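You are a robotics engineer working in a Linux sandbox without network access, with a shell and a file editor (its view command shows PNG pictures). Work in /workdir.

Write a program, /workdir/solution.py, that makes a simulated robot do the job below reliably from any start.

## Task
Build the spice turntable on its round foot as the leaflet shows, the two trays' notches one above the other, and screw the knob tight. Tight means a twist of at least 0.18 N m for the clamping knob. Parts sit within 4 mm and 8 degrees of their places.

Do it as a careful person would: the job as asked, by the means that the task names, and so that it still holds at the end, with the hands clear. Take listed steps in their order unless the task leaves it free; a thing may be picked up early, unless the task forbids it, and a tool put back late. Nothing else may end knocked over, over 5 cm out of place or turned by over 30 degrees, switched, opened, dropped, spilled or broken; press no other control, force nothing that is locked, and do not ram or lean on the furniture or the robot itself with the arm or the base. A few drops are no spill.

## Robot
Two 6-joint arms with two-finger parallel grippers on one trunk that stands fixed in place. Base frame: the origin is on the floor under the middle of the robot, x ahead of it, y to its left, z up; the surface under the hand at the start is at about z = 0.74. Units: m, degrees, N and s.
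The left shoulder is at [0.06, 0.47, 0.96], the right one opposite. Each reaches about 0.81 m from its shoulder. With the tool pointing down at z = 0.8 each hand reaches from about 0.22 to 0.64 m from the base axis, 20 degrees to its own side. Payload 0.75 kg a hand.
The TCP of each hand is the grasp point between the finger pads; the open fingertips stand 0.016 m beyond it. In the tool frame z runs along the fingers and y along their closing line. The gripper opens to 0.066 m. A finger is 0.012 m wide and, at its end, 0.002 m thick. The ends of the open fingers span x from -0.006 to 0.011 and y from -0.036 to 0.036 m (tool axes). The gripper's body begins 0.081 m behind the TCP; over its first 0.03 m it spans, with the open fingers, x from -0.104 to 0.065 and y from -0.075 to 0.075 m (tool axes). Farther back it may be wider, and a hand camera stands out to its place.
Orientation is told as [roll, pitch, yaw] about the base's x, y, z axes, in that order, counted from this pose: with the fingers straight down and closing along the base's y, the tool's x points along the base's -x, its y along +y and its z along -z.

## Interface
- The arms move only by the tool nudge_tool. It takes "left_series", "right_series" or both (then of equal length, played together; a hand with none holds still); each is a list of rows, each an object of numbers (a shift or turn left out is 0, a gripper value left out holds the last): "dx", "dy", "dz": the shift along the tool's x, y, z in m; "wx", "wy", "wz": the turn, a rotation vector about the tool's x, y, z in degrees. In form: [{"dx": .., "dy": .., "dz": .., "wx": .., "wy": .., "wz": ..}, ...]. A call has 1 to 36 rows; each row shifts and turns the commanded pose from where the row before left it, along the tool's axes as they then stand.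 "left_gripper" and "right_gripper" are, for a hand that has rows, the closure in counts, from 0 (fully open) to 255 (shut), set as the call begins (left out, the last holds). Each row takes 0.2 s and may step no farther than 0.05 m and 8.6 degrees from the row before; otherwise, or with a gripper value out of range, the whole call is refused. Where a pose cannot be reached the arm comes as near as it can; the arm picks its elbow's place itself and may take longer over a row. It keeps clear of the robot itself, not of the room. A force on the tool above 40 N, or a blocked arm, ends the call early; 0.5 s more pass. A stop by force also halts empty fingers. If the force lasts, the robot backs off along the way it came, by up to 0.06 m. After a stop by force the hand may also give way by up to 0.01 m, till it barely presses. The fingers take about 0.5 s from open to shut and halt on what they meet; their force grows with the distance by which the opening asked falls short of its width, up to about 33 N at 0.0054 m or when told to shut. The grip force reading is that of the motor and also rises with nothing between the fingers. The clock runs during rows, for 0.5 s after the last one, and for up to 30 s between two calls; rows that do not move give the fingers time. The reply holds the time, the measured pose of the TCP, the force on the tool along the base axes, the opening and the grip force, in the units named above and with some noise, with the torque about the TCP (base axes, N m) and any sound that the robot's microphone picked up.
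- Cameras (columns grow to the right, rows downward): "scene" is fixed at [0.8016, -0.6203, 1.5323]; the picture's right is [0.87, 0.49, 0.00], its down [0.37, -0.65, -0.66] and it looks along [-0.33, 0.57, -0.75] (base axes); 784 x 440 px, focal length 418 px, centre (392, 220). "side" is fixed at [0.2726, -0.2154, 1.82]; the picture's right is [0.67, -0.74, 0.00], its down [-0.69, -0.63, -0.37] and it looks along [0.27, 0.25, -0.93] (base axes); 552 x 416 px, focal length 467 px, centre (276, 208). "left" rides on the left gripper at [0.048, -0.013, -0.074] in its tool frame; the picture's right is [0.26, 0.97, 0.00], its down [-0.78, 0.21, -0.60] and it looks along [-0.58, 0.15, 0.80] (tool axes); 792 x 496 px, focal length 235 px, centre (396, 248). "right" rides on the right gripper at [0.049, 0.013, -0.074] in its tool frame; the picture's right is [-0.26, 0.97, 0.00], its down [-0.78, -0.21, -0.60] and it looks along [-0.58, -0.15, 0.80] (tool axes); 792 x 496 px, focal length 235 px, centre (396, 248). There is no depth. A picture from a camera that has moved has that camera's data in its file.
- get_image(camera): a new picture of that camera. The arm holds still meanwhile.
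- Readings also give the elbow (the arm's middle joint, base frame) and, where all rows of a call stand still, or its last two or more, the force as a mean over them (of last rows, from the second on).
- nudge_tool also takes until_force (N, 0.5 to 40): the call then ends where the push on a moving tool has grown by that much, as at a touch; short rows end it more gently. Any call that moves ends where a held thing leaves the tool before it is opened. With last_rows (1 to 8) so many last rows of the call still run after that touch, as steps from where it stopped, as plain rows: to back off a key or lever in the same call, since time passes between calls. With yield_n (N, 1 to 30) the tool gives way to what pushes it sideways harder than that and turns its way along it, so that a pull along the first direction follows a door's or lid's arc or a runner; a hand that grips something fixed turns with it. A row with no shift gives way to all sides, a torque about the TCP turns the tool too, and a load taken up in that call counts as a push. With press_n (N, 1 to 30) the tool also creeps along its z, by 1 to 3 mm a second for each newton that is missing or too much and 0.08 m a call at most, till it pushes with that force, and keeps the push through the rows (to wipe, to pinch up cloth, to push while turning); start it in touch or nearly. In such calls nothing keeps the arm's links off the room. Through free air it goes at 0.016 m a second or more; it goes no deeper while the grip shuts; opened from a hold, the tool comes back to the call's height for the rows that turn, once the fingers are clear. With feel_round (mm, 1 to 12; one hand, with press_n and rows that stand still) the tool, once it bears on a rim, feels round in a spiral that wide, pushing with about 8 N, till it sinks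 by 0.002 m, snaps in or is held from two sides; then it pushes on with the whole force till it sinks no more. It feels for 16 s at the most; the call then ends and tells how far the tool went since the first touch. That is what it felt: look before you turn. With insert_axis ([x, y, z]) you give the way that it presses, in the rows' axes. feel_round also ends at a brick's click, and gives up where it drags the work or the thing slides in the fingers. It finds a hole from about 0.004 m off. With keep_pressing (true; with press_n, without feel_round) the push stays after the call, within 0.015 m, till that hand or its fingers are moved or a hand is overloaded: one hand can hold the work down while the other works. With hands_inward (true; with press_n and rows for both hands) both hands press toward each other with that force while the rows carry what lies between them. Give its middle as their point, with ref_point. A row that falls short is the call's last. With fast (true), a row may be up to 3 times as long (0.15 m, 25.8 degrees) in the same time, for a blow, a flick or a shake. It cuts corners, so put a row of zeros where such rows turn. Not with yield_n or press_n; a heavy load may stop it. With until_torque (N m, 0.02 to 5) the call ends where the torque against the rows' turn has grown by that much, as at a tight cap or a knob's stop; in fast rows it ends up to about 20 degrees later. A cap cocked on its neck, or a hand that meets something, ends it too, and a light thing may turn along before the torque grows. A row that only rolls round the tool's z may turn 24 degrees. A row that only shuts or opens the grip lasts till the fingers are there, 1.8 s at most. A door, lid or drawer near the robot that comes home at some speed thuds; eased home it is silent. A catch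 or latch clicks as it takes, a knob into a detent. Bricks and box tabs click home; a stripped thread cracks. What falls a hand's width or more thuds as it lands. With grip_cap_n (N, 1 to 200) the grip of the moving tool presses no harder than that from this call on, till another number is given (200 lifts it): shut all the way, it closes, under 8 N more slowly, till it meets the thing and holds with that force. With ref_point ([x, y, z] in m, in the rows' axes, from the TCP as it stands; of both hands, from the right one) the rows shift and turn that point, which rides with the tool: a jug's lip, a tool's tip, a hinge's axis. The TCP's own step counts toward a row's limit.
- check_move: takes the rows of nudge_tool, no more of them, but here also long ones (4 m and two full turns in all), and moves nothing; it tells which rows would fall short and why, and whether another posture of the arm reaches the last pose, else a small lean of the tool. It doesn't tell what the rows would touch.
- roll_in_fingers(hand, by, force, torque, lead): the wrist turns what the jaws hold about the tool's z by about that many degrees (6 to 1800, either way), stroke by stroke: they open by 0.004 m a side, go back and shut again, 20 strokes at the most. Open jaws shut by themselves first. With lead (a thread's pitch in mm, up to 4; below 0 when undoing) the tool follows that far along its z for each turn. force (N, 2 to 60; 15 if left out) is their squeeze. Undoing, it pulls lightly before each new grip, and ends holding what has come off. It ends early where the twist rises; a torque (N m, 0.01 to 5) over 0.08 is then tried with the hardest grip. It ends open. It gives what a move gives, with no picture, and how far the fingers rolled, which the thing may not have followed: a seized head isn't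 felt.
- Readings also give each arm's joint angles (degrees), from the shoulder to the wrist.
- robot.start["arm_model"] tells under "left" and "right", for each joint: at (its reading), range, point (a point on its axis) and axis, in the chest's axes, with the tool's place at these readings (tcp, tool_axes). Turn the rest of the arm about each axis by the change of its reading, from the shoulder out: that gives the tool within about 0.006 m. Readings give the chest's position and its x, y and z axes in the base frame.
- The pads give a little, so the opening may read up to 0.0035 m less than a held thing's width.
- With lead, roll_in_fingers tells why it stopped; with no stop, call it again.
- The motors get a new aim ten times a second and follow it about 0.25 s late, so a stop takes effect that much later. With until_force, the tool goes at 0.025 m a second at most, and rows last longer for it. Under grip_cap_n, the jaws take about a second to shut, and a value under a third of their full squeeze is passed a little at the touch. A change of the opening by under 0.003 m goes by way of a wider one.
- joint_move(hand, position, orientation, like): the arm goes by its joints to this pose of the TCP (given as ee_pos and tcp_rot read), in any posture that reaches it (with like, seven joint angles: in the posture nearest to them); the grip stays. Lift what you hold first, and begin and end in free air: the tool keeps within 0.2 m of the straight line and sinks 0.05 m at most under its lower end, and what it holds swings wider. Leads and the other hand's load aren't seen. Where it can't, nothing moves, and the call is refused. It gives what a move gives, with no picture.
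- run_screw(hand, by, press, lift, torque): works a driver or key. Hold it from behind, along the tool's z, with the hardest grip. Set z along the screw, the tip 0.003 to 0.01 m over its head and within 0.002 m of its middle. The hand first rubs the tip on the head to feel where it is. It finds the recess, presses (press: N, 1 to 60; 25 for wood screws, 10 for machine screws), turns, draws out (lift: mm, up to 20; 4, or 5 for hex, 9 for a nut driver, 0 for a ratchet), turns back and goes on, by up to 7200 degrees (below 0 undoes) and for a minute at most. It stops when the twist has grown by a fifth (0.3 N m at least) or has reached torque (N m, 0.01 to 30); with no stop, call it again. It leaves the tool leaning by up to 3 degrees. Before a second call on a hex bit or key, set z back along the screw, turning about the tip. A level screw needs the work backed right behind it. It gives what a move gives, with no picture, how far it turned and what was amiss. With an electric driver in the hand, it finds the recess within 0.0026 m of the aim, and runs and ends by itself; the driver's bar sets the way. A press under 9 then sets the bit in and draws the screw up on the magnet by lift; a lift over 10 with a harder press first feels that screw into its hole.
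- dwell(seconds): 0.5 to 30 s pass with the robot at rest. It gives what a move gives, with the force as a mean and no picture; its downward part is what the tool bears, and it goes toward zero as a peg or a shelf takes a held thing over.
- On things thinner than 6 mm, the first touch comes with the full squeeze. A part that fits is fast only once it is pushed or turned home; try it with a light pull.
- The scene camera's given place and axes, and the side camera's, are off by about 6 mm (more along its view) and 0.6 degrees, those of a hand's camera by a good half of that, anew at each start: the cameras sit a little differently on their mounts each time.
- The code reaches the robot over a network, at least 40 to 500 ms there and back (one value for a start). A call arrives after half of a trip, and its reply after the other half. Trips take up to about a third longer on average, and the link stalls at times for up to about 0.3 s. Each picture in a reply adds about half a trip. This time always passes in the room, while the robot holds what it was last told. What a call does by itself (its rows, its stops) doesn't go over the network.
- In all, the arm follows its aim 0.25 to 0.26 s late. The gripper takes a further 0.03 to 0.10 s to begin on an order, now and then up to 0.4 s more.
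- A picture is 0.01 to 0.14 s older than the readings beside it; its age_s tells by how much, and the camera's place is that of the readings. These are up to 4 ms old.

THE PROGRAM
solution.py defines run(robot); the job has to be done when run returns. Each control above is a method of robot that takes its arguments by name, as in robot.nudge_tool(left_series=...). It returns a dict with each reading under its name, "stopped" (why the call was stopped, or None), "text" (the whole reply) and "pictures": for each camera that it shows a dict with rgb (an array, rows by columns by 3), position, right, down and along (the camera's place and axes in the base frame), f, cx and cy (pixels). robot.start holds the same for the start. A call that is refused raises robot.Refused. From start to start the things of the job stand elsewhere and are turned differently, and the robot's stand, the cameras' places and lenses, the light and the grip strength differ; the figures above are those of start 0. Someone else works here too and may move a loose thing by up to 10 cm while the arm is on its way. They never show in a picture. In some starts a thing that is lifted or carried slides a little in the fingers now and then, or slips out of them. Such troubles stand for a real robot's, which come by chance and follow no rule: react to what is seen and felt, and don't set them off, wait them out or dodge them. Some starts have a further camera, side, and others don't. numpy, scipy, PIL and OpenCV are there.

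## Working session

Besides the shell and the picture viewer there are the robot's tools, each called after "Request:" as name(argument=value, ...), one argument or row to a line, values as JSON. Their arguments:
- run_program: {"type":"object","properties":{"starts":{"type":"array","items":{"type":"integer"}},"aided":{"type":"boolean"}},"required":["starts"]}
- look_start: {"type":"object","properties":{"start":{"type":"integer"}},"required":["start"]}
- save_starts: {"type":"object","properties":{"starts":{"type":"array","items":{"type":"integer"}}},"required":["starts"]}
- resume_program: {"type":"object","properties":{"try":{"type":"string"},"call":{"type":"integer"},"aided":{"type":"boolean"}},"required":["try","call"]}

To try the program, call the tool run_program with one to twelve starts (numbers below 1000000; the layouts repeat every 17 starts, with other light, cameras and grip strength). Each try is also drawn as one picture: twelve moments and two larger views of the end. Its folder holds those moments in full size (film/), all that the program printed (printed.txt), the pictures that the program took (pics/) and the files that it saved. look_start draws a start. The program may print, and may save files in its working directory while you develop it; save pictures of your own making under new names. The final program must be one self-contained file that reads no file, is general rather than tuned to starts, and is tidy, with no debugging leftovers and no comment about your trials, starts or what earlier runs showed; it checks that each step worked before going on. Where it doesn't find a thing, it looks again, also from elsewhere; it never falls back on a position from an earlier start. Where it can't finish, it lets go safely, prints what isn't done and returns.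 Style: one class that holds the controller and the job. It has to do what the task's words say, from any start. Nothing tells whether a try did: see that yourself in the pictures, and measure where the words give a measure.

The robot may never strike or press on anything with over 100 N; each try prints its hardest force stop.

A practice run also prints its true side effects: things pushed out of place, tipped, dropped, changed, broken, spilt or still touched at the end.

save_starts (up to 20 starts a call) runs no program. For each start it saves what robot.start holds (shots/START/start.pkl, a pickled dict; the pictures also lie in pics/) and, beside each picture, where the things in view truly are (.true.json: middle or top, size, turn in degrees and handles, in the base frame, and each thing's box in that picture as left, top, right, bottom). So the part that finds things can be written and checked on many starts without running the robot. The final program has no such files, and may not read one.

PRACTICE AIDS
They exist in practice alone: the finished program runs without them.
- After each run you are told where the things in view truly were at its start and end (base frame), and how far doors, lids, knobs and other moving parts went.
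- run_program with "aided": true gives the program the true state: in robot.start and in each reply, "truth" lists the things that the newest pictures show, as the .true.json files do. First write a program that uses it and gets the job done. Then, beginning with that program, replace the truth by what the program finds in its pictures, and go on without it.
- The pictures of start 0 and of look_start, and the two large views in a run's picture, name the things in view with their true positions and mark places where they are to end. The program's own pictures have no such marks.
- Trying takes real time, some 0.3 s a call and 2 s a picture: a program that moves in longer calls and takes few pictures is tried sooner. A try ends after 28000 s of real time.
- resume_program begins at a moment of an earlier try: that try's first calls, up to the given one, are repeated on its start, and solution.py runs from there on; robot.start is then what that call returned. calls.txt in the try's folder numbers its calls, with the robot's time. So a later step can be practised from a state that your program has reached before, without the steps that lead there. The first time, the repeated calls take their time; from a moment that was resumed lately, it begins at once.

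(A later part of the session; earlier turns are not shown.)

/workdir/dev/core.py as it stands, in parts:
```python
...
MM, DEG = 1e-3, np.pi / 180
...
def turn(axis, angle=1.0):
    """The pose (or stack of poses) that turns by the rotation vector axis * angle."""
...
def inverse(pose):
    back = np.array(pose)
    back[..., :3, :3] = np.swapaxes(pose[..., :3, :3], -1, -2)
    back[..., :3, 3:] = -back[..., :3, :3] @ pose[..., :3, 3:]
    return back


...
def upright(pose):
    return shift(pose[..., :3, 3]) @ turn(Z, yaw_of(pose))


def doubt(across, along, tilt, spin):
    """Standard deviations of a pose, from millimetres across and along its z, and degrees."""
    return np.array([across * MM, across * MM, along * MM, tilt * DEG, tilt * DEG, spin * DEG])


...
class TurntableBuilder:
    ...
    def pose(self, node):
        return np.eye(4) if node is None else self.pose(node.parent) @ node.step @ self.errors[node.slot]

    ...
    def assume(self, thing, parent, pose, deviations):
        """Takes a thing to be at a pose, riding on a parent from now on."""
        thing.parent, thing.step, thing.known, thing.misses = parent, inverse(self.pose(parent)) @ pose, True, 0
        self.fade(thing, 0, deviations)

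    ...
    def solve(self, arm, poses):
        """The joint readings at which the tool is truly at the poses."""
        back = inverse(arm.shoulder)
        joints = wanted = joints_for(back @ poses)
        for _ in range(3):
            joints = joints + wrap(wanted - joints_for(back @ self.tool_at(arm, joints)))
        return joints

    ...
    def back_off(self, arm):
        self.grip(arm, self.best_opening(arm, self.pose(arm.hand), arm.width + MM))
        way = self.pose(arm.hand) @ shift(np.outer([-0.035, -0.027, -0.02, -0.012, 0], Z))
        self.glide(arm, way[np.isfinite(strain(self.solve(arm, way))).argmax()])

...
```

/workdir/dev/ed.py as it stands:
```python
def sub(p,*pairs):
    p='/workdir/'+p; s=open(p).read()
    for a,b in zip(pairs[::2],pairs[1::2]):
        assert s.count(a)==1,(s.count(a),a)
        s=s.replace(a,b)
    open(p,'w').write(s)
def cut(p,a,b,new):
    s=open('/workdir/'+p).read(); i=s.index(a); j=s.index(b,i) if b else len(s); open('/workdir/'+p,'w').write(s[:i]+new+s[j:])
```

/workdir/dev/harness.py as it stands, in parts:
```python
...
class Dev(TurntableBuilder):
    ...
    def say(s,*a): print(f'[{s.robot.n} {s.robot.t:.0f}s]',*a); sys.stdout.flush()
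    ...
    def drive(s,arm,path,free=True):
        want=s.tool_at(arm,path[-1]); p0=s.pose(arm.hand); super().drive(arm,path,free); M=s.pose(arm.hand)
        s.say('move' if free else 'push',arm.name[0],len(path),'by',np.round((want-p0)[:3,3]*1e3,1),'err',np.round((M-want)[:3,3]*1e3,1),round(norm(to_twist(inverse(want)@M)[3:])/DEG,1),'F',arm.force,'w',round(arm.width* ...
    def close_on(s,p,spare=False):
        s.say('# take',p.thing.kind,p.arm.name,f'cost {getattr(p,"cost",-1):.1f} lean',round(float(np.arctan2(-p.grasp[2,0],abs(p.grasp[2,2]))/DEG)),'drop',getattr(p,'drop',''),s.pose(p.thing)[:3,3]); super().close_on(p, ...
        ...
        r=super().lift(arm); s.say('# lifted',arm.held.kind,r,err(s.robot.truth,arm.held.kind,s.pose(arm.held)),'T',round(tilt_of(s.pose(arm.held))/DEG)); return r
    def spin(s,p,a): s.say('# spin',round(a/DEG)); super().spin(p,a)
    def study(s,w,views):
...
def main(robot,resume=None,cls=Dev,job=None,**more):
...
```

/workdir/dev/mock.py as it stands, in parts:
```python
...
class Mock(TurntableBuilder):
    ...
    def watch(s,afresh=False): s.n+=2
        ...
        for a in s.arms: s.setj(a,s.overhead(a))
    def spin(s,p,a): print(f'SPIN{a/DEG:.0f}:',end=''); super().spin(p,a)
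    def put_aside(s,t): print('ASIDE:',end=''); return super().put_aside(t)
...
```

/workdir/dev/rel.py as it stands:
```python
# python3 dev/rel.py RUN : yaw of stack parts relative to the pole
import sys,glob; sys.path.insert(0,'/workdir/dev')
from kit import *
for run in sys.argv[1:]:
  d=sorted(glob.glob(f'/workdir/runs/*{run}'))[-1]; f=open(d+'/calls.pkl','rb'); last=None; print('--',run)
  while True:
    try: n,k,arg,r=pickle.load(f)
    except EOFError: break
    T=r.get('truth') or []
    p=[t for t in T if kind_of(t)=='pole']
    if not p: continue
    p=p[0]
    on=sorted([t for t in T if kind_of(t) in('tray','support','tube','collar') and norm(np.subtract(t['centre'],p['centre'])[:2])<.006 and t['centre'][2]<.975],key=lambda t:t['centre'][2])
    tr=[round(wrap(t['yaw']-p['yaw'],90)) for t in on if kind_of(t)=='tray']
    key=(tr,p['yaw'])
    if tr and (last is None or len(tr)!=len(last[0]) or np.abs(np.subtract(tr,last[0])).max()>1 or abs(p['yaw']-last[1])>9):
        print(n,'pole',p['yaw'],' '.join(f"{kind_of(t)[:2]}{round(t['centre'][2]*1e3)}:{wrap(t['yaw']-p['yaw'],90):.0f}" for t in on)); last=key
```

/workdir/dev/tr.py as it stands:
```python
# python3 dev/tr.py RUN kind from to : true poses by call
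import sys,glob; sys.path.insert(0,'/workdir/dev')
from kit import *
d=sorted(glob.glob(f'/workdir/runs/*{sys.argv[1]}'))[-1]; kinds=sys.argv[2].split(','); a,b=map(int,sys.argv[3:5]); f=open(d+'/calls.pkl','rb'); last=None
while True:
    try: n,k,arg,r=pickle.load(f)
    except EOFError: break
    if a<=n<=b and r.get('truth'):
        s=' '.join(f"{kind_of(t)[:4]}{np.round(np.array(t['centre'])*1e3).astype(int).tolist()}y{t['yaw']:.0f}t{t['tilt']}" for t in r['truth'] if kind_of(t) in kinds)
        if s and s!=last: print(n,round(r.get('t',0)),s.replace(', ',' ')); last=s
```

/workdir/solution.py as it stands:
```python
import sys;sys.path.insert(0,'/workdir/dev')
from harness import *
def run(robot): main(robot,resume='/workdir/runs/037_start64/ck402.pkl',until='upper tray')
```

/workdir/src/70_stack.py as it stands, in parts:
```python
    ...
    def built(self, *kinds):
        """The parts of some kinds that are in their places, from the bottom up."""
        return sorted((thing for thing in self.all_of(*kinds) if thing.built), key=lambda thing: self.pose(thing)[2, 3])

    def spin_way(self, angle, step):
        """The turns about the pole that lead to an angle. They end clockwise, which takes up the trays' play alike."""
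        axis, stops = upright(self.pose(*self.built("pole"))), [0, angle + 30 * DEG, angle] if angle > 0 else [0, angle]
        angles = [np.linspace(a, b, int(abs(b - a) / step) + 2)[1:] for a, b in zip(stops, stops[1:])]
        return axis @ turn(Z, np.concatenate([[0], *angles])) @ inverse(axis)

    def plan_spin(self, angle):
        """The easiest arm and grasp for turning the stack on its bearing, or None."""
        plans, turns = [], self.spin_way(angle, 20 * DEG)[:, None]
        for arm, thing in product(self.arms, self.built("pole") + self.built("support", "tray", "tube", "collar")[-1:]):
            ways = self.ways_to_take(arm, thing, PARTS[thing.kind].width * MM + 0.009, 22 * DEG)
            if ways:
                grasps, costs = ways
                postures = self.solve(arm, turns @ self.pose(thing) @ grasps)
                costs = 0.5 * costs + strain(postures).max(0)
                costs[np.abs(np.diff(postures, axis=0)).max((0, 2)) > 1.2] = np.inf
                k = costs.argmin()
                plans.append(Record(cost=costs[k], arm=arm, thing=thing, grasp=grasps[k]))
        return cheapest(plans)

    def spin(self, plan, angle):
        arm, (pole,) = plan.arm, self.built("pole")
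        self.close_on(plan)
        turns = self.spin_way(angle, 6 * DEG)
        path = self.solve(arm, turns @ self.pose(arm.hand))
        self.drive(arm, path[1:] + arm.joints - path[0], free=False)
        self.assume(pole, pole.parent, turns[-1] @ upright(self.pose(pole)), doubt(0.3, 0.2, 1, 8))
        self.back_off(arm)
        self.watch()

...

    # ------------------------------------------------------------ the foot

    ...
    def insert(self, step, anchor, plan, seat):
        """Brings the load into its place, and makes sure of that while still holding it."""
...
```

Request:
resume_program(
  try="037_start64",
  call=402,
  aided=true,
)

```text
start 64: the program ran to its end; ended at 744 s after 49 calls; force stops 0; side effects: none; picture: runs/038_start64/film.png
truly, at the start (base frame, m): turntable foot middle [0.671, 0.07, 0.763], turned 79.0 degrees; ball bearing middle [0.408, 0.266, 0.748], turned -160.0 degrees; turntable pole middle [0.527, -0.122, 0.867], turned 124.0 degrees; tray support middle [0.414, 0.151, 0.753], turned 171.0 degrees; tray divider middle [0.48, 0.405, 0.771], turned 0.0 degrees; tray divider middle [0.48, 0.46, 0.771], turned 0.0 degrees; turntable tray middle [0.645, 0.38, 0.765], turned -90.0 degrees; spacer tube middle [0.581, 0.202, 0.782], turned -97.0 degrees; tray support middle [0.433, 0.015, 0.753], turned 4.0 degrees; tray divider middle [0.48, -0.285, 0.771], turned 0.0 degrees; tray divider middle [0.48, -0.34, 0.771], turned 0.0 degrees; turntable tray middle [0.722, -0.343, 0.765], turned -74.0 degrees; top collar middle [0.486, 0.101, 0.748], turned -59.0 degrees; clamping knob middle [0.645, -0.15, 0.764], turned -140.0 degrees; parts board middle [0.595, 0.345, 0.754], turned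 -90.0 degrees; parts board middle [0.595, -0.225, 0.764], turned -90.0 degrees
truly, at the end (base frame, m): turntable foot middle [0.296, -0.033, 0.763], turned 59.0 degrees; turntable pole middle [0.297, -0.033, 0.877], turned -64.0 degrees; tray support middle [0.297, -0.033, 0.815], turned 115.0 degrees; tray divider middle [0.241, -0.058, 0.851], turned 24.0 degrees; tray divider middle [0.48, 0.46, 0.771], turned 0.0 degrees; turntable tray middle [0.297, -0.033, 0.951], turned 117.0 degrees; spacer tube middle [0.297, -0.033, 0.882], turned -65.0 degrees; tray support middle [0.297, -0.033, 0.925], turned 23.0 degrees; tray divider middle [0.321, -0.088, 0.851], turned 114.0 degrees; tray divider middle [0.48, -0.34, 0.771], turned 0.0 degrees; turntable tray middle [0.297, -0.033, 0.841], turned 114.0 degrees; top collar middle [0.308, 0.412, 0.748], turned -90.0 degrees; clamping knob middle [0.645, -0.15, 0.764], turned -140.0 degrees; parts board middle [0.595, -0.225, 0.764], turned -90.0 degrees
```

```bash
cd /workdir; export OMP_NUM_THREADS=1; ls runs | tail -3; python3 dev/rel.py 038_start64; ./l 038_start64 0 16 | grep -v "look\|fit"; python3 dev/tr.py 038_start64 pole,support,tube 0 20
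```

```text
037_start64
037_start65
038_start64
-- 038_start64
1 pole -148.0 su815:0 tr841:0 tu882:0 su925:0
13 pole -64.0 su815:-1 tr841:-2 tu882:-1 su925:-3
41 pole -64.0 su815:-2 tr841:-2 tu882:-1 su925:-3 tr971:1
[0] # spin 80
[0] # take support right cost 0.3 lean 20 drop [0.3 -0.03 0.91]
[1] move l 11 by [1.4 211.2 -15.4] err [-2.9 -1.7 2.2] 0.5 F [1.6 -2 0.3] w 65.7
[3] move r 11 by [-9 205.4 50.3] err [-0.9 -2.4 0.6] 0.4 F [-1.7 -3.7 -0.3] w 65.8
[6] move r 4 by [6.4 16.7 -40.3] err [-0.9 0.5 -0.8] 0.7 F [-0.3 -0.1 0.1] w 65.8
[9] move r 3 by [5.1 8.8 -26.8] err [1.3 1.4 1.8] 0.2 F [0.7 0.9 1.8] w 65.8
[10] move r 1 by [-1.3 -1.4 -1.8] err [0.2 1 0.2] 0.3 F [1.8 3.2 -0.7] w 65.8
[11] move r 1 by [-0.2 -1 -0.2] err [-0.8 0.2 -0.3] 0.1 F [0.6 2.1 -1.1] w 65.8
[13] push r 25 by [1.4 -0.7 -0] err [0.9 0.3 0.5] 0.5 F [3.3 4.6 0.1] w 46.3
[15] move r 3 by [10 -6.7 32.9] err [1.9 0.8 1.2] 0.3 F [-0.1 -0.3 -1.3] w 65.9
### CRASH
Traceback (most recent call last):
 File "/workdir/dev/harness.py", line 104, in main
 hook(b); b.__dict__.update(more); job(b) if job else b.run()
 ~~~~~^^
 File "/workdir/dev/core.py", line 2290, in run
 print("Done:", work.pop(0)[0])
 ~~~~~^^^^^^^^^^^^^^^^^^^^^^^^^
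 File "/workdir/dev/kit.py", line 52, in <lambda>
 core.print=lambda *a: b.note_trouble(a[1]) if a[0]=='Trouble:' else b.note_done(a[1]) if a[0]=='Done:' else print(*a)
 ~~~~~~~~~~~^^^^^^
 File "/workdir/dev/harness.py", line 97, in note_done
 if name==s.until: raise SystemError('until')
 ^^^^^^^^^^^^^^^^^^^^^^^^^^
SystemError: until
=== real 95 cpu 17
1 670 pole[296 -33 877]y-148t0 supp[296 -33 815]y32t0 tube[296 -32 882]y-148t0 supp[295 -33 925]y-58t0
13 689 pole[297 -33 877]y-64t0 supp[297 -33 815]y115t0 tube[297 -34 882]y-65t0 supp[297 -34 925]y23t0
14 691 pole[297 -33 877]y-64t0 supp[297 -33 815]y115t0 tube[297 -33 882]y-65t0 supp[297 -33 925]y23t0
```

```bash
cd /workdir && python3 - <<'E'
import sys; sys.path.insert(0,'dev')
from ed import *
cut('src/70_stack.py','    def spin_way','        for arm, thing in product(self.arms, self.built("pole")','''    def plan_spin(self, angle):
        """The easiest arm and grasp for turning the stack on its bearing, or None."""
        plans, axis = [], upright(self.pose(*self.built("pole")))
        turns = axis @ turn(Z, np.linspace(0, angle, 9))[:, None] @ inverse(axis)
''')
cut('src/70_stack.py','    def spin(self','    # ------------------------------------------------------------ the foot','''    def spin(self, angle):
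        plan, (pole,) = self.plan_spin(angle), self.built("pole")
        if plan is None:
            raise RuntimeError("no hand can turn the stack")
        self.close_on(plan)
        arm, axis = plan.arm, upright(self.pose(pole))
        turns = axis @ turn(Z, np.linspace(0, angle, int(abs(angle) / (6 * DEG)) + 2)) @ inverse(axis)
        path = self.solve(arm, turns @ self.pose(arm.hand))
        self.drive(arm, path[1:] + arm.joints - path[0], free=False)
        self.assume(pole, pole.parent, turns[-1] @ axis, doubt(0.3, 0.2, 1, 8))
        self.back_off(arm)
        self.watch()

    def turn_to_suit(self, planner, easy):
        """A planner's plan. Where that is not easy, the stack is first turned to a better heading.

        It is always turned clockwise, like the knob, so that both trays take up their play the same way.
        """
        plan = planner(np.inf)
        for pole in self.built("pole") * 2:
            limit, step, strokes = plan.cost - 1 if plan else np.inf, pole.step, []
            for angle in np.arange(-40, -360, -40) * DEG:
                if limit > easy - 1:
                    pole.step, count = step @ turn(Z, angle), 1 + int(angle < -np.pi)
                    option, pole.step = planner(limit), step
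                    if option and self.plan_spin(angle / count):
                        limit, strokes = option.cost, [angle / count] * count
            if not strokes:
                break
            for angle in strokes:
                self.spin(angle)
            plan = planner(np.inf)
        return plan

''')
sub('dev/mock.py',"def spin(s,p,a): print(f'SPIN{a/DEG:.0f}:',end=''); super().spin(p,a)","def spin(s,a): print(f'SPIN{a/DEG:.0f}:',end=''); super().spin(a)")
sub('dev/harness.py',"def spin(s,p,a): s.say('# spin',round(a/DEG)); super().spin(p,a)","def spin(s,a): s.say('## spin',round(a/DEG)); super().spin(a)")
E
./build.sh; export OMP_NUM_THREADS=1; (python3 dev/mock.py 0 1 2 3 4 5 6 7 > /tmp/m1.txt 2>&1 &  python3 dev/mock.py 8 9 10 11 12 13 14 15 16 > /tmp/m2.txt 2>&1; wait); cat /tmp/m1.txt /tmp/m2.txt | sed -E 's/^(== [0-9]+).*tub([LR])/\1 tub\2/; s/np.float64//' | cut -c1-260
```

```text
== 0 tubL0.4/30 (0.03, ['bearing'], 38, -30) ASIDE:beaR1.0/15 (0.03, [], 38, -30) fooL8.9/50 beaR1.6/10 polL0.4/25 
  noway 0.025 [-24. -11.  38. -34.  55.  83.] [ 25. -12.  47. -24.  68. 127.] [30. 30. 30. 30. 27. 12.  6.  0. -4. -3.  4. 15.] [ 0.3  -0.2   0.96]
supR1.5/50 traL2.1/30 divL0.9/25 divR0.6/25 tubL0.3/30 supL0.5/30 SPIN-80:supR0.2/20 traR1.2/35 divL0.5/15 divR1.0/20 colL1.1/20 SPIN-40:colR0.4/20 knoR1.0/10 brace ('right', (0.7)) | calls 480 27 s
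== 1 tubL0.3/30 supR0.8/35 traL1.5/25 divR0.5/20 divL3.5/-30 colR1.2/20 SPIN-140:colR0.5/20 SPIN-140:colR0.4/20 knoL2.8/-20 brace ('left', (1.0)) | calls 463 18 s
== 2 tubL0.3/30 supR0.2/30 SPIN-100:supR0.2/20 SPIN-100:supR0.2/20 NUDGE:
  TROUBLE search ['install', 'prepare', 'located', 'search']
| calls 284 13 s
== 3 tubL0.3/30 supL0.3/30 traR0.8/30 divL1.9/25 divL1.1/25 colR1.1/20 knoR0.5/5 brace ('left', (2.0)) | calls 433 16 s
== 4 tubL0.3/30 supL0.3/30 traR0.8/30 divL1.9/35 divL1.0/25 colR1.1/20 knoR0.5/5 brace ('left', (1.7)) | calls 430 11 s
== 5 tubL0.3/30 supR0.3/25 traR1.1/25 divL0.7/15 divL0.7/15 colR1.1/20 SPIN-160:colL0.5/20 knoL0.6/-10 brace ('right', (0.7)) | calls 424 16 s
== 6 tubL0.4/30 supL0.7/35 traR1.6/35 divL2.1/35 divL1.3/20 colR1.1/20 knoR1.6/20 brace ('left', (0.9)) | calls 383 13 s
== 7 tubL0.5/30 supR0.5/30 traL0.7/30 divL0.5/15 divL0.5/20 colR1.3/25 SPIN-160:colL0.5/20 knoL0.5/0 brace ('right', (0.6)) | calls 427 22 s
== 8 tubL0.3/30 supL0.2/30 traR1.3/35 divR0.5/20 divL0.5/20 colR1.9/35 SPIN-120:colR0.4/20 SPIN-120:colR0.4/20 knoR0.6/-10 brace ('left', (0.7)) | calls 405 26 s
== 9 tubR0.4/20 supR1.3/35 traR1.0/25 divR0.4/20 divL0.5/15 colR0.9/25 SPIN-100:colL0.5/20 SPIN-100:colR0.4/20 knoR0.6/5 brace ('left', (0.9)) | calls 454 17 s
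== 10 tubL0.6/30 supR0.4/30 traR1.8/20 divL0.6/15 divL0.6/15 colR1.1/25 SPIN-160:colL0.5/20 knoR1.3/15 brace ('right', (0.6)) | calls 426 16 s
== 11 tubL1.7/-50 supL0.2/30 SPIN-40:polR0.6/20 traR1.0/35 divR0.4/20 divL0.5/15 colR1.0/20 SPIN-100:colL0.4/20 SPIN-100:colR0.4/20 knoR0.5/5 brace ('left', (0.7)) | calls 468 23 s
== 12 tubL2.7/55 supR0.2/30 traR1.1/25 divL0.5/20 divL0.5/20 colR1.3/20 SPIN-160:colL0.5/20 knoR4.4/50 brace ('right', (0.8)) | calls 430 13 s
== 13 tubL0.4/30 supL0.3/25 SPIN-80:supL0.3/20 traL0.8/30 divR0.4/20 divL0.5/15 colL1.4/20 SPIN-100:colR0.3/20 SPIN-100:colR0.4/20 knoR2.1/25 brace ('left', (0.9)) | calls 473 16 s
== 14 tubL0.5/30 supR0.7/30 traR1.5/25 divL0.6/15 divL0.6/20 colR1.2/20 SPIN-160:colL0.6/15 knoR3.4/30 brace ('right', (0.7)) | calls 401 18 s
== 15 tubL0.3/30 supR1.2/20 traR1.1/25 divR0.5/20 SPIN-40:traR0.3/20 divL0.7/15 colR0.9/25 SPIN-120:colR0.6/20 SPIN-120:colR0.4/20 knoR0.5/5 brace ('left', (0.8)) | calls 462 33 s
== 16 tubL1.1/40 supR0.3/30 traR2.0/25 divL0.6/15 divL0.6/15 colR1.1/20 SPIN-160:colL0.6/15 knoL0.5/5 brace ('right', (0.7)) | calls 418 20 s
```

```bash
cd /workdir && cat > dev/launch.py <<'E'
import sys;sys.path.insert(0,'/workdir/dev')
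from harness import *
def run(robot): main(robot,most_troubles=14)
E
cp dev/launch.py solution.py; cp -r src /tmp/src_039
```

```text
(no output)
```

Request:
run_program(
  starts=[53,52,56,57,59,61,62,66],
  aided=true,
)

```text
start 53: the program ran to its end; ended at 1267 s after 761 calls; force stops 0; side effects: none; picture: runs/039_start53/film.png
truly, at the start (base frame, m): turntable foot middle [0.607, -0.018, 0.763], turned 167.0 degrees; ball bearing middle [0.554, 0.124, 0.754], turned -115.0 degrees; turntable pole middle [0.759, 0.095, 0.855], turned 110.0 degrees; tray support middle [0.44, 0.315, 0.753], turned -106.0 degrees; tray divider middle [0.53, 0.355, 0.771], turned 0.0 degrees; tray divider middle [0.53, 0.41, 0.771], turned 0.0 degrees; turntable tray middle [0.767, 0.399, 0.765], turned -101.0 degrees; spacer tube middle [0.433, 0.24, 0.77], turned 102.0 degrees; tray support middle [0.429, -0.361, 0.753], turned -171.0 degrees; tray divider middle [0.53, -0.335, 0.771], turned 0.0 degrees; tray divider middle [0.53, -0.39, 0.771], turned 0.0 degrees; turntable tray middle [0.695, -0.31, 0.765], turned 180.0 degrees; top collar middle [0.42, -0.054, 0.748], turned -91.0 degrees; clamping knob middle [0.551, -0.463, 0.752], turned 161.0 degrees; parts board middle [0.645, 0.295, 0.754], turned -90.0 degrees
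truly, at the end (base frame, m): turntable foot middle [0.299, -0.032, 0.763], turned 180.0 degrees; turntable pole middle [0.299, -0.032, 0.877], turned -6.0 degrees; tray support middle [0.299, -0.032, 0.925], turned 87.0 degrees; tray divider middle [0.239, -0.029, 0.961], turned -3.0 degrees; tray divider middle [0.296, -0.092, 0.961], turned -93.0 degrees; turntable tray middle [0.299, -0.032, 0.951], turned 87.0 degrees; spacer tube middle [0.298, -0.032, 0.882], turned 84.0 degrees; tray support middle [0.299, -0.032, 0.815], turned -6.0 degrees; tray divider middle [0.238, -0.026, 0.851], turned -6.0 degrees; tray divider middle [0.292, -0.093, 0.851], turned 84.0 degrees; turntable tray middle [0.299, -0.032, 0.841], turned 84.0 degrees; top collar middle [0.298, -0.032, 0.97], turned -5.0 degrees; clamping knob middle [0.298, -0.032, 0.99], turned -27.0 degrees; parts board middle [0.645, 0.295, 0.754], turned -90.0 degrees

start 52: the program ran to its end; ended at 1130 s after 686 calls; force stops 0; side effects: none; picture: runs/039_start52/film.png
truly, at the start (base frame, m): turntable foot middle [0.552, 0.083, 0.763], turned 155.0 degrees; ball bearing middle [0.339, 0.049, 0.748], turned 129.0 degrees; turntable pole middle [0.602, -0.083, 0.867], turned -58.0 degrees; tray support middle [0.358, 0.137, 0.753], turned -141.0 degrees; tray divider middle [0.426, 0.412, 0.771], turned 1.0 degrees; tray divider middle [0.425, 0.467, 0.771], turned 1.0 degrees; turntable tray middle [0.592, 0.391, 0.765], turned -89.0 degrees; spacer tube middle [0.428, 0.248, 0.782], turned 100.0 degrees; tray support middle [0.67, -0.157, 0.765], turned -72.0 degrees; tray divider middle [0.43, -0.285, 0.771], turned 0.0 degrees; tray divider middle [0.43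, -0.34, 0.771], turned 0.0 degrees; turntable tray middle [0.673, -0.352, 0.765], turned -15.0 degrees; top collar middle [0.42, -0.008, 0.748], turned -18.0 degrees; clamping knob middle [0.511, -0.062, 0.757], turned -130.0 degrees; parts board middle [0.543, 0.355, 0.754], turned -89.0 degrees; parts board middle [0.545, -0.225, 0.764], turned -90.0 degrees
truly, at the end (base frame, m): turntable foot middle [0.314, -0.032, 0.763], turned 171.0 degrees; ball bearing middle [0.313, -0.032, 0.788], turned -28.0 degrees; turntable pole middle [0.313, -0.032, 0.877], turned 138.0 degrees; tray support middle [0.313, -0.032, 0.815], turned -129.0 degrees; tray divider middle [0.276, -0.078, 0.851], turned 51.0 degrees; tray divider middle [0.36, -0.069, 0.961], turned 142.0 degrees; turntable tray middle [0.313, -0.032, 0.951], turned 142.0 degrees; spacer tube middle [0.313, -0.032, 0.882], turned -130.0 degrees; tray support middle [0.313, -0.032, 0.925], turned 52.0 degrees; tray divider middle [0.361, -0.07, 0.851], turned 141.0 degrees; tray divider middle [0.277, -0.079, 0.961], turned -128.0 degrees; turntable tray middle [0.313, -0.032, 0.841], turned 141.0 degrees; top collar middle [0.313, -0.032, 0.971], turned -41.0 degrees; clamping knob middle [0.313, -0.032, 0.991], turned -106.0 degrees; parts board middle [0.542, 0.355, 0.754], turned -89.0 degrees; parts board middle [0.545, -0.226, 0.764], turned -90.0 degrees

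start 56: the program ran to its end; ended at 961 s after 655 calls; force stops 0; side effects: none; picture: runs/039_start56/film.png
truly, at the start (base frame, m): turntable foot middle [0.563, 0.04, 0.763], turned -50.0 degrees; ball bearing middle [0.374, 0.285, 0.76], turned 73.0 degrees; turntable pole middle [0.565, -0.098, 0.867], turned -134.0 degrees; tray support middle [0.47, 0.234, 0.765], turned 101.0 degrees; tray divider middle [0.42, 0.418, 0.771], turned -3.0 degrees; tray divider middle [0.423, 0.473, 0.771], turned -3.0 degrees; turntable tray middle [0.584, 0.386, 0.765], turned -93.0 degrees; spacer tube middle [0.558, 0.241, 0.782], turned -165.0 degrees; tray support middle [0.385, 0.029, 0.753], turned 134.0 degrees; tray divider middle [0.43, -0.285, 0.771], turned 0.0 degrees; tray divider middle [0.43, -0.34, 0.771], turned 0.0 degrees; turntable tray middle [0.595, -0.26, 0.765], turned 180.0 degrees; top collar middle [0.343, -0.196, 0.748], turned 80.0 degrees; clamping knob middle [0.416, 0.145, 0.752], turned 176.0 degrees; parts board middle [0.545, -0.225, 0.764], turned -90.0 degrees
truly, at the end (base frame, m): turntable foot middle [0.304, 0.032, 0.763], turned -53.0 degrees; ball bearing middle [0.304, 0.032, 0.788], turned 102.0 degrees; turntable pole middle [0.304, 0.032, 0.877], turned 112.0 degrees; tray support middle [0.305, 0.033, 0.815], turned 113.0 degrees; tray divider middle [0.359, 0.059, 0.961], turned 25.0 degrees; tray divider middle [0.28, 0.084, 0.961], turned 115.0 degrees; turntable tray middle [0.305, 0.033, 0.841], turned -67.0 degrees; spacer tube middle [0.304, 0.033, 0.882], turned 22.0 degrees; tray support middle [0.304, 0.033, 0.925], turned 113.0 degrees; tray divider middle [0.361, 0.057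, 0.851], turned -157.0 degrees; tray divider middle [0.281, 0.088, 0.851], turned -67.0 degrees; turntable tray middle [0.304, 0.033, 0.951], turned -65.0 degrees; top collar middle [0.304, 0.033, 0.97], turned -159.0 degrees; clamping knob middle [0.305, 0.033, 0.99], turned 90.0 degrees; parts board middle [0.532, 0.353, 0.754], turned -93.0 degrees; parts board middle [0.545, -0.225, 0.764], turned -90.0 degrees

start 57: the program ran to its end; ended at 1008 s after 706 calls; force stops 0; side effects: none; picture: runs/039_start57/film.png
truly, at the start (base frame, m): turntable foot middle [0.438, 0.046, 0.763], turned -21.0 degrees; ball bearing middle [0.487, 0.224, 0.76], turned -9.0 degrees; turntable pole middle [0.539, -0.139, 0.867], turned -9.0 degrees; tray support middle [0.667, 0.13, 0.753], turned 11.0 degrees; tray divider middle [0.437, 0.393, 0.771], turned 4.0 degrees; tray divider middle [0.432, 0.448, 0.771], turned 4.0 degrees; turntable tray middle [0.648, 0.447, 0.765], turned -62.0 degrees; spacer tube middle [0.662, 0.22, 0.782], turned -114.0 degrees; tray support middle [0.59, -0.035, 0.753], turned 90.0 degrees; tray divider middle [0.48, -0.285, 0.771], turned 0.0 degrees; tray divider middle [0.48, -0.34, 0.771], turned 0.0 degrees; turntable tray middle [0.721, -0.315, 0.765], turned -165.0 degrees; top collar middle [0.392, -0.311, 0.748], turned 52.0 degrees; clamping knob middle [0.61, -0.123, 0.764], turned -77.0 degrees; parts board middle [0.556, 0.342, 0.754], turned -86.0 degrees
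truly, at the end (base frame, m): turntable foot middle [0.313, -0.031, 0.763], turned -13.0 degrees; ball bearing middle [0.313, -0.031, 0.788], turned 2.0 degrees; turntable pole middle [0.313, -0.031, 0.877], turned -175.0 degrees; tray support middle [0.313, -0.031, 0.925], turned 98.0 degrees; tray divider middle [0.252, -0.039, 0.851], turned 7.0 degrees; tray divider middle [0.322, -0.089, 0.961], turned 98.0 degrees; turntable tray middle [0.313, -0.031, 0.841], turned 98.0 degrees; spacer tube middle [0.313, -0.031, 0.882], turned 7.0 degrees; tray support middle [0.312, -0.031, 0.815], turned -173.0 degrees; tray divider middle [0.321, -0.09, 0.851], turned 98.0 degrees; tray divider middle [0.256, -0.04, 0.961], turned -171.0 degrees; turntable tray middle [0.313, -0.031, 0.951], turned 99.0 degrees; top collar middle [0.313, -0.032, 0.97], turned -175.0 degrees; clamping knob middle [0.313, -0.031, 0.99], turned -86.0 degrees; parts board middle [0.556, 0.342, 0.754], turned -86.0 degrees; parts board middle [0.595, -0.225, 0.764], turned -90.0 degrees

start 59: the program ran to its end; ended at 1257 s after 683 calls; force stops 0; side effects: none; picture: runs/039_start59/film.png
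truly, at the start (base frame, m): turntable foot middle [0.398, 0.026, 0.763], turned 14.0 degrees; ball bearing middle [0.431, 0.18, 0.76], turned -3.0 degrees; turntable pole middle [0.622, 0.055, 0.855], turned 35.0 degrees; tray support middle [0.375, 0.282, 0.753], turned 79.0 degrees; tray divider middle [0.48, 0.355, 0.771], turned 0.0 degrees; tray divider middle [0.48, 0.41, 0.771], turned 0.0 degrees; turntable tray middle [0.645, 0.33, 0.765], turned -90.0 degrees; spacer tube middle [0.502, 0.206, 0.782], turned -177.0 degrees; tray support middle [0.536, -0.132, 0.765], turned 117.0 degrees; tray divider middle [0.48, -0.335, 0.771], turned 0.0 degrees; tray divider middle [0.48, -0.39, 0.771], turned 0.0 degrees; turntable tray middle [0.694, -0.339, 0.765], turned -179.0 degrees; top collar middle [0.65, -0.134, 0.76], turned 25.0 degrees; clamping knob middle [0.387, -0.154, 0.752], turned 118.0 degrees; parts board middle [0.595, -0.275, 0.764], turned -90.0 degrees; parts board middle [0.595, 0.295, 0.754], turned -90.0 degrees
truly, at the end (base frame, m): turntable foot middle [0.296, -0.031, 0.763], turned 17.0 degrees; ball bearing middle [0.296, -0.031, 0.788], turned -101.0 degrees; turntable pole middle [0.296, -0.031, 0.877], turned 84.0 degrees; tray support middle [0.296, -0.031, 0.925], turned 85.0 degrees; tray divider middle [0.237, -0.027, 0.851], turned -4.0 degrees; tray divider middle [0.292, -0.09, 0.851], turned 86.0 degrees; turntable tray middle [0.296, -0.031, 0.951], turned 88.0 degrees; spacer tube middle [0.296, -0.031, 0.882], turned -5.0 degrees; tray support middle [0.296, -0.031, 0.815], turned -95.0 degrees; tray divider middle [0.237, -0.029, 0.961], turned 178.0 degrees; tray divider middle [0.293, -0.089, 0.961],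 turned -92.0 degrees; turntable tray middle [0.296, -0.031, 0.841], turned 86.0 degrees; top collar middle [0.296, -0.031, 0.97], turned -96.0 degrees; clamping knob middle [0.296, -0.031, 0.99], turned -28.0 degrees; parts board middle [0.595, 0.295, 0.754], turned -90.0 degrees; parts board middle [0.595, -0.275, 0.764], turned -90.0 degrees

start 61: the program ran to its end; ended at 507 s after 291 calls; force stops 0; side effects: none; picture: runs/039_start61/film.png
truly, at the start (base frame, m): turntable foot middle [0.556, 0.049, 0.763], turned 119.0 degrees; ball bearing middle [0.575, 0.259, 0.76], turned -164.0 degrees; turntable pole middle [0.406, -0.046, 0.855], turned 155.0 degrees; tray support middle [0.329, 0.313, 0.753], turned 177.0 degrees; tray divider middle [0.43, 0.405, 0.771], turned 0.0 degrees; tray divider middle [0.43, 0.46, 0.771], turned 0.0 degrees; turntable tray middle [0.629, 0.452, 0.765], turned -106.0 degrees; spacer tube middle [0.692, 0.231, 0.782], turned 95.0 degrees; tray support middle [0.328, -0.041, 0.753], turned 35.0 degrees; tray divider middle [0.43, -0.285, 0.771], turned 0.0 degrees; tray divider middle [0.43, -0.34, 0.771], turned 0.0 degrees; turntable tray middle [0.595, -0.26, 0.765], turned -180.0 degrees; top collar middle [0.422, -0.241, 0.76], turned 54.0 degrees; clamping knob middle [0.329, -0.273, 0.752], turned 35.0 degrees; parts board middle [0.545, 0.345, 0.754], turned -90.0 degrees
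truly, at the end (base frame, m): turntable foot middle [0.297, 0.058, 0.763], turned 112.0 degrees; ball bearing middle [0.297, 0.057, 0.788], turned 109.0 degrees; turntable pole middle [0.297, 0.057, 0.877], turned -80.0 degrees; tray support middle [0.215, 0.285, 0.76], turned 3.0 degrees; tray divider middle [0.43, 0.405, 0.771], turned 0.0 degrees; tray divider middle [0.43, 0.46, 0.771], turned 0.0 degrees; turntable tray middle [0.629, 0.452, 0.765], turned -106.0 degrees; spacer tube middle [0.692, 0.231, 0.782], turned 95.0 degrees; tray support middle [0.273, -0.383, 0.753], turned -30.0 degrees; tray divider middle [0.43, -0.285, 0.771], turned 0.0 degrees; tray divider middle [0.43, -0.34, 0.771], turned 0.0 degrees; turntable tray middle [0.595, -0.26, 0.765], turned -180.0 degrees; top collar middle [0.422, -0.241, 0.76], turned 54.0 degrees; clamping knob middle [0.329, -0.273, 0.752], turned 35.0 degrees; parts board middle [0.545, 0.345, 0.754], turned -90.0 degrees; parts board middle [0.545, -0.225, 0.764], turned -90.0 degrees

start 62: the program ran to its end; ended at 1236 s after 850 calls; force stops 0; side effects: none; picture: runs/039_start62/film.png
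truly, at the start (base frame, m): turntable foot middle [0.579, 0.031, 0.763], turned -90.0 degrees; ball bearing middle [0.432, 0.093, 0.748], turned -33.0 degrees; turntable pole middle [0.731, 0.156, 0.855], turned 80.0 degrees; tray support middle [0.462, 0.286, 0.765], turned -10.0 degrees; tray divider middle [0.48, 0.405, 0.771], turned 0.0 degrees; tray divider middle [0.48, 0.46, 0.771], turned 0.0 degrees; turntable tray middle [0.709, 0.427, 0.765], turned -73.0 degrees; spacer tube middle [0.567, 0.157, 0.754], turned 0.0 degrees; tray support middle [0.536, -0.1, 0.765], turned 123.0 degrees; tray divider middle [0.48, -0.285, 0.771], turned 0.0 degrees; tray divider middle [0.48, -0.34, 0.771], turned 0.0 degrees; turntable tray middle [0.718, -0.28, 0.765], turned -178.0 degrees; top collar middle [0.403, -0.165, 0.748], turned -157.0 degrees; clamping knob middle [0.373, -0.107, 0.752], turned -177.0 degrees
truly, at the end (base frame, m): turntable foot middle [0.308, -0.037, 0.763], turned -127.0 degrees; ball bearing middle [0.308, -0.037, 0.788], turned 136.0 degrees; turntable pole middle [0.307, -0.037, 0.877], turned -34.0 degrees; tray support middle [0.307, -0.037, 0.925], turned -122.0 degrees; tray divider middle [0.278, -0.087, 0.961], turned -121.0 degrees; tray divider middle [0.358, -0.067, 0.961], turned -30.0 degrees; turntable tray middle [0.307, -0.037, 0.951], turned 149.0 degrees; spacer tube middle [0.308, -0.037, 0.882], turned -125.0 degrees; tray support middle [0.308, -0.037, 0.815], turned 146.0 degrees; tray divider middle [0.274, -0.088, 0.851], turned 56.0 degrees; tray divider middle [0.356, -0.07, 0.851], turned 146.0 degrees; turntable tray middle [0.308, -0.037, 0.841], turned 146.0 degrees; top collar middle [0.307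, -0.037, 0.97], turned 147.0 degrees; clamping knob middle [0.307, -0.038, 0.99], turned -127.0 degrees; parts board middle [0.595, 0.345, 0.754], turned -90.0 degrees; parts board middle [0.594, -0.228, 0.764], turned -89.0 degrees

start 66: the program ran to its end; ended at 1161 s after 697 calls; force stops 0; side effects: none; picture: runs/039_start66/film.png
truly, at the start (base frame, m): turntable foot middle [0.529, 0.073, 0.763], turned -93.0 degrees; ball bearing middle [0.65, 0.065, 0.748], turned 87.0 degrees; turntable pole middle [0.555, -0.044, 0.855], turned 84.0 degrees; tray support middle [0.335, 0.295, 0.753], turned -25.0 degrees; tray divider middle [0.43, 0.405, 0.771], turned 0.0 degrees; tray divider middle [0.43, 0.46, 0.771], turned 0.0 degrees; turntable tray middle [0.619, 0.489, 0.765], turned -162.0 degrees; spacer tube middle [0.474, 0.241, 0.782], turned -19.0 degrees; tray support middle [0.413, -0.395, 0.758], turned -73.0 degrees; tray divider middle [0.43, -0.285, 0.771], turned 0.0 degrees; tray divider middle [0.43, -0.34, 0.771], turned 0.0 degrees; turntable tray middle [0.595, -0.26, 0.765], turned 180.0 degrees; top collar middle [0.492, -0.403, 0.748], turned 127.0 degrees; clamping knob middle [0.37, -0.027, 0.752], turned 38.0 degrees; parts board middle [0.545, 0.345, 0.754], turned -90.0 degrees; parts board middle [0.545, -0.225, 0.764], turned -90.0 degrees
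truly, at the end (base frame, m): turntable foot middle [0.312, -0.031, 0.763], turned -95.0 degrees; ball bearing middle [0.311, -0.032, 0.788], turned -158.0 degrees; turntable pole middle [0.311, -0.032, 0.877], turned -169.0 degrees; tray support middle [0.311, -0.032, 0.925], turned -77.0 degrees; tray divider middle [0.252, -0.046, 0.851], turned 14.0 degrees; tray divider middle [0.255, -0.048, 0.961], turned 15.0 degrees; turntable tray middle [0.311, -0.032, 0.841], turned 104.0 degrees; spacer tube middle [0.311, -0.032, 0.882], turned 102.0 degrees; tray support middle [0.311, -0.032, 0.815], turned 103.0 degrees; tray divider middle [0.326, -0.09, 0.851], turned 104.0 degrees; tray divider middle [0.326, -0.089, 0.961], turned 104.0 degrees; turntable tray middle [0.311, -0.032, 0.951], turned 105.0 degrees; top collar middle [0.311, -0.032, 0.97], turned -79.0 degrees; clamping knob middle [0.311, -0.032, 0.99], turned 5.0 degrees; parts board middle [0.545, 0.345, 0.754], turned -90.0 degrees; parts board middle [0.545, -0.226, 0.764], turned -90.0 degrees
```

```bash
cd /workdir; W=170 ./g 039 '###|!!|Not done|=== real|Error|nudge |hand over' | sed "s/'//g"
```

```text
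--- 039_start52
=== real 1360 cpu 148
--- 039_start53
[402 724s] ## nudge tray left [0.71 0.45 0.78 0.65 0.5 0.78]
[512 894s] ### TROUBLE the fourth divider is not seen in its place [install]
=== real 1485 cpu 163
--- 039_start56
=== real 1257 cpu 126
--- 039_start57
[198 345s] ### TROUBLE the tray has not gone in [install, insert, thread, check_depth]
[227 381s] ### TROUBLE the divider is not where it was [install, pick, take_hold, close_on, close_on]
=== real 1316 cpu 173
--- 039_start59
[363 708s] ### TROUBLE the divider has slipped out [install, pick, lift, lift, glide, drive, drive, play, play]
 !! 364 nudge_tool stopped in row 1 (right hand): the held thing left the tool; the commanded pose is now the measured one []
[364 709s] ### TROUBLE the right arm was stopped in row 1 (right hand): the held thing left the tool; the commanded pose is now the measured one [recover, relax, dri
=== real 1493 cpu 179
--- 039_start61
 !! 151 nudge_tool stopped in row 20 (left hand): the held thing left the tool; the commanded pose is now the measured one [heard: thud]
[151 249s] ### TROUBLE the left arm was stopped in row 20 (left hand): the held thing left the tool; the commanded pose is now the measured one [install, insert, thr
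[178 289s] ## hand over support 6.8
 !! 186 nudge_tool None ["left hand out of reach, approached as far as the arm can: row 1 (row 1: the arm would meet the robots body; short by 0.004 m and 0.0 degrees)"]
[187 314s] ### TROUBLE the left arm has fallen short [install, prepare, hand_over, hand_over, pick, take_hold, close_on, close_on, settle, glide, dri
[191 318s] ### TROUBLE there is no way to take the lower support [install, prepare]
 !! 230 nudge_tool None [the right upper arm leant on something, up to 37 N, hardest press of base, trunk or arm so far: 37 N]
 !! 231 nudge_tool stopped in row 4 (right hand): the arm was blocked (upper arm on something outside); the commanded pose is now the measured one [the right upper arm l
[231 395s] ### TROUBLE the right arm was stopped in row 4 (right hand): the arm was blocked (upper arm on something outside); the commanded pose is now the measured one [
 !! 232 nudge_tool None [the right upper arm leant on something, up to 11 N, hardest press of base, trunk or arm so far: 55 N]
 !! 233 nudge_tool None [the right upper arm leant on something, up to 7 N, hardest press of base, trunk or arm so far: 55 N]
 !! 234 nudge_tool None ["left hand out of reach, approached as far as the arm can: row 10 (row 10: the arm would meet the robots body; short by 0.006 m and 3.0 degrees)
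[235 399s] ### TROUBLE it found no way there; nothing moved [install, located, search, gather, travel, drive, drive, play, play, send, send, stay,
 !! 236 nudge_tool None [the right upper arm leant on something, up to 10 N, hardest press of base, trunk or arm so far: 55 N]
 !! 237 nudge_tool None [the right upper arm leant on something, up to 10 N, hardest press of base, trunk or arm so far: 55 N]
 !! 238 nudge_tool None [the right upper arm leant on something, up to 12 N, hardest press of base, trunk or arm so far: 55 N]
 !! 240 nudge_tool None [the right upper arm leant on something, up to 13 N, hardest press of base, trunk or arm so far: 55 N]
 !! 244 nudge_tool None [the right upper arm leant on something, up to 15 N, hardest press of base, trunk or arm so far: 55 N]
 !! 246 nudge_tool None [the right upper arm leant on something, up to 20 N, hardest press of base, trunk or arm so far: 55 N]
 !! 248 nudge_tool None [the right upper arm leant on something, up to 19 N, hardest press of base, trunk or arm so far: 55 N]
 !! 250 nudge_tool None [the right upper arm leant on something, up to 19 N, hardest press of base, trunk or arm so far: 55 N]
 !! 252 nudge_tool None [the right upper arm leant on something, up to 16 N, hardest press of base, trunk or arm so far: 55 N]
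 !! 254 nudge_tool None [hardest press of base, trunk or arm so far: 55 N]
 !! 256 nudge_tool None [hardest press of base, trunk or arm so far: 55 N]
 !! 258 nudge_tool None [hardest press of base, trunk or arm so far: 55 N]
 !! 262 nudge_tool None [hardest press of base, trunk or arm so far: 55 N]
 !! 264 nudge_tool None [hardest press of base, trunk or arm so far: 55 N]
 !! 266 nudge_tool None [hardest press of base, trunk or arm so far: 55 N]
 !! 268 nudge_tool None [hardest press of base, trunk or arm so far: 55 N]
 !! 270 nudge_tool None ["left hand out of reach, approached as far as the arm can: row 16 (row 16: the arm would meet the robots body; short by 0.005 m and 2.0 degrees)
 !! 271 joint_move None [hardest press of base, trunk or arm so far: 55 N]
[271 470s] ### TROUBLE the left arm has fallen short [install, located, search, gather, travel, drive, drive, play, play, send, send]
 !! 272 nudge_tool None [hardest press of base, trunk or arm so far: 55 N]
 !! 273 nudge_tool None [hardest press of base, trunk or arm so far: 55 N]
 !! 274 nudge_tool None [hardest press of base, trunk or arm so far: 55 N]
 !! 275 nudge_tool None [hardest press of base, trunk or arm so far: 55 N]
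 !! 276 nudge_tool None ["left hand out of reach, approached as far as the arm can: row 10 (row 10: the arm would meet the robots body; short by 0.003 m and 6.0 degrees)
[277 477s] ### TROUBLE it found no way there; nothing moved [install, located, search, gather, travel, drive, drive, play, play, send, send, stay,
 !! 278 nudge_tool None [left hand out of reach, approached as far as the arm can: row 17 (row 17: joint 6 at its end (1 is at the shoulder); short by 0.005 m and 7.0 de
 !! 279 joint_move None [hardest press of base, trunk or arm so far: 55 N]
[279 482s] ### TROUBLE the left arm has fallen short [recover, relax, drive, drive, play, play, send, send]
 !! 280 nudge_tool None [hardest press of base, trunk or arm so far: 55 N]
 !! 281 nudge_tool None [hardest press of base, trunk or arm so far: 55 N]
 !! 282 nudge_tool None ["left hand out of reach, approached as far as the arm can: row 22 (row 22: the arm would meet the robots body; short by 0.003 m and 5.0 degrees)
[283 488s] ### TROUBLE it found no way there; nothing moved [install, located, search, gather, travel, drive, drive, play, play, send, send, stay,
Not done: lower support, lower tray, first divider, second divider, tube, upper support, upper tray, third divider, fourth divider, collar, turning the notch to a hand, k
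 !! 284 nudge_tool None [hardest press of base, trunk or arm so far: 55 N]
 !! 285 nudge_tool None [hardest press of base, trunk or arm so far: 55 N]
 !! 286 nudge_tool None [left hand out of reach, approached as far as the arm can: row 7 (row 7: joint 6 at its end (1 is at the shoulder); short by 0.002 m and 3.0 degr
 !! 287 joint_move None [hardest press of base, trunk or arm so far: 55 N]
[287 495s] ### TROUBLE the left arm has fallen short [withdraw, travel, drive, drive, play, play, send, send]
 !! 288 nudge_tool None [hardest press of base, trunk or arm so far: 55 N]
 !! 289 nudge_tool None [hardest press of base, trunk or arm so far: 55 N]
 !! 290 nudge_tool None [hardest press of base, trunk or arm so far: 55 N]
 !! 291 nudge_tool None [hardest press of base, trunk or arm so far: 55 N]
=== real 489 cpu 92
--- 039_start62
[81 166s] ### TROUBLE the foot is not where it was [bring_foot, take_hold, close_on, close_on]
 !! 100 nudge_tool stopped in row 8 (left hand): the held thing left the tool; the commanded pose is now the measured one []
[100 192s] ### TROUBLE the left arm was stopped in row 8 (left hand): the held thing left the tool; the commanded pose is now the measured one [bring_foot, put_aside,
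[436 624s] ### TROUBLE the divider is not where it was [install, pick, take_hold, close_on, close_on]
=== real 1453 cpu 234
--- 039_start66
 !! 479 nudge_tool stopped in row 16 (right hand): the held thing left the tool; the commanded pose is now the measured one [heard: thud]
[479 809s] ### TROUBLE the right arm was stopped in row 16 (right hand): the held thing left the tool; the commanded pose is now the measured one [install, insert, t
=== real 1413 cpu 149
```

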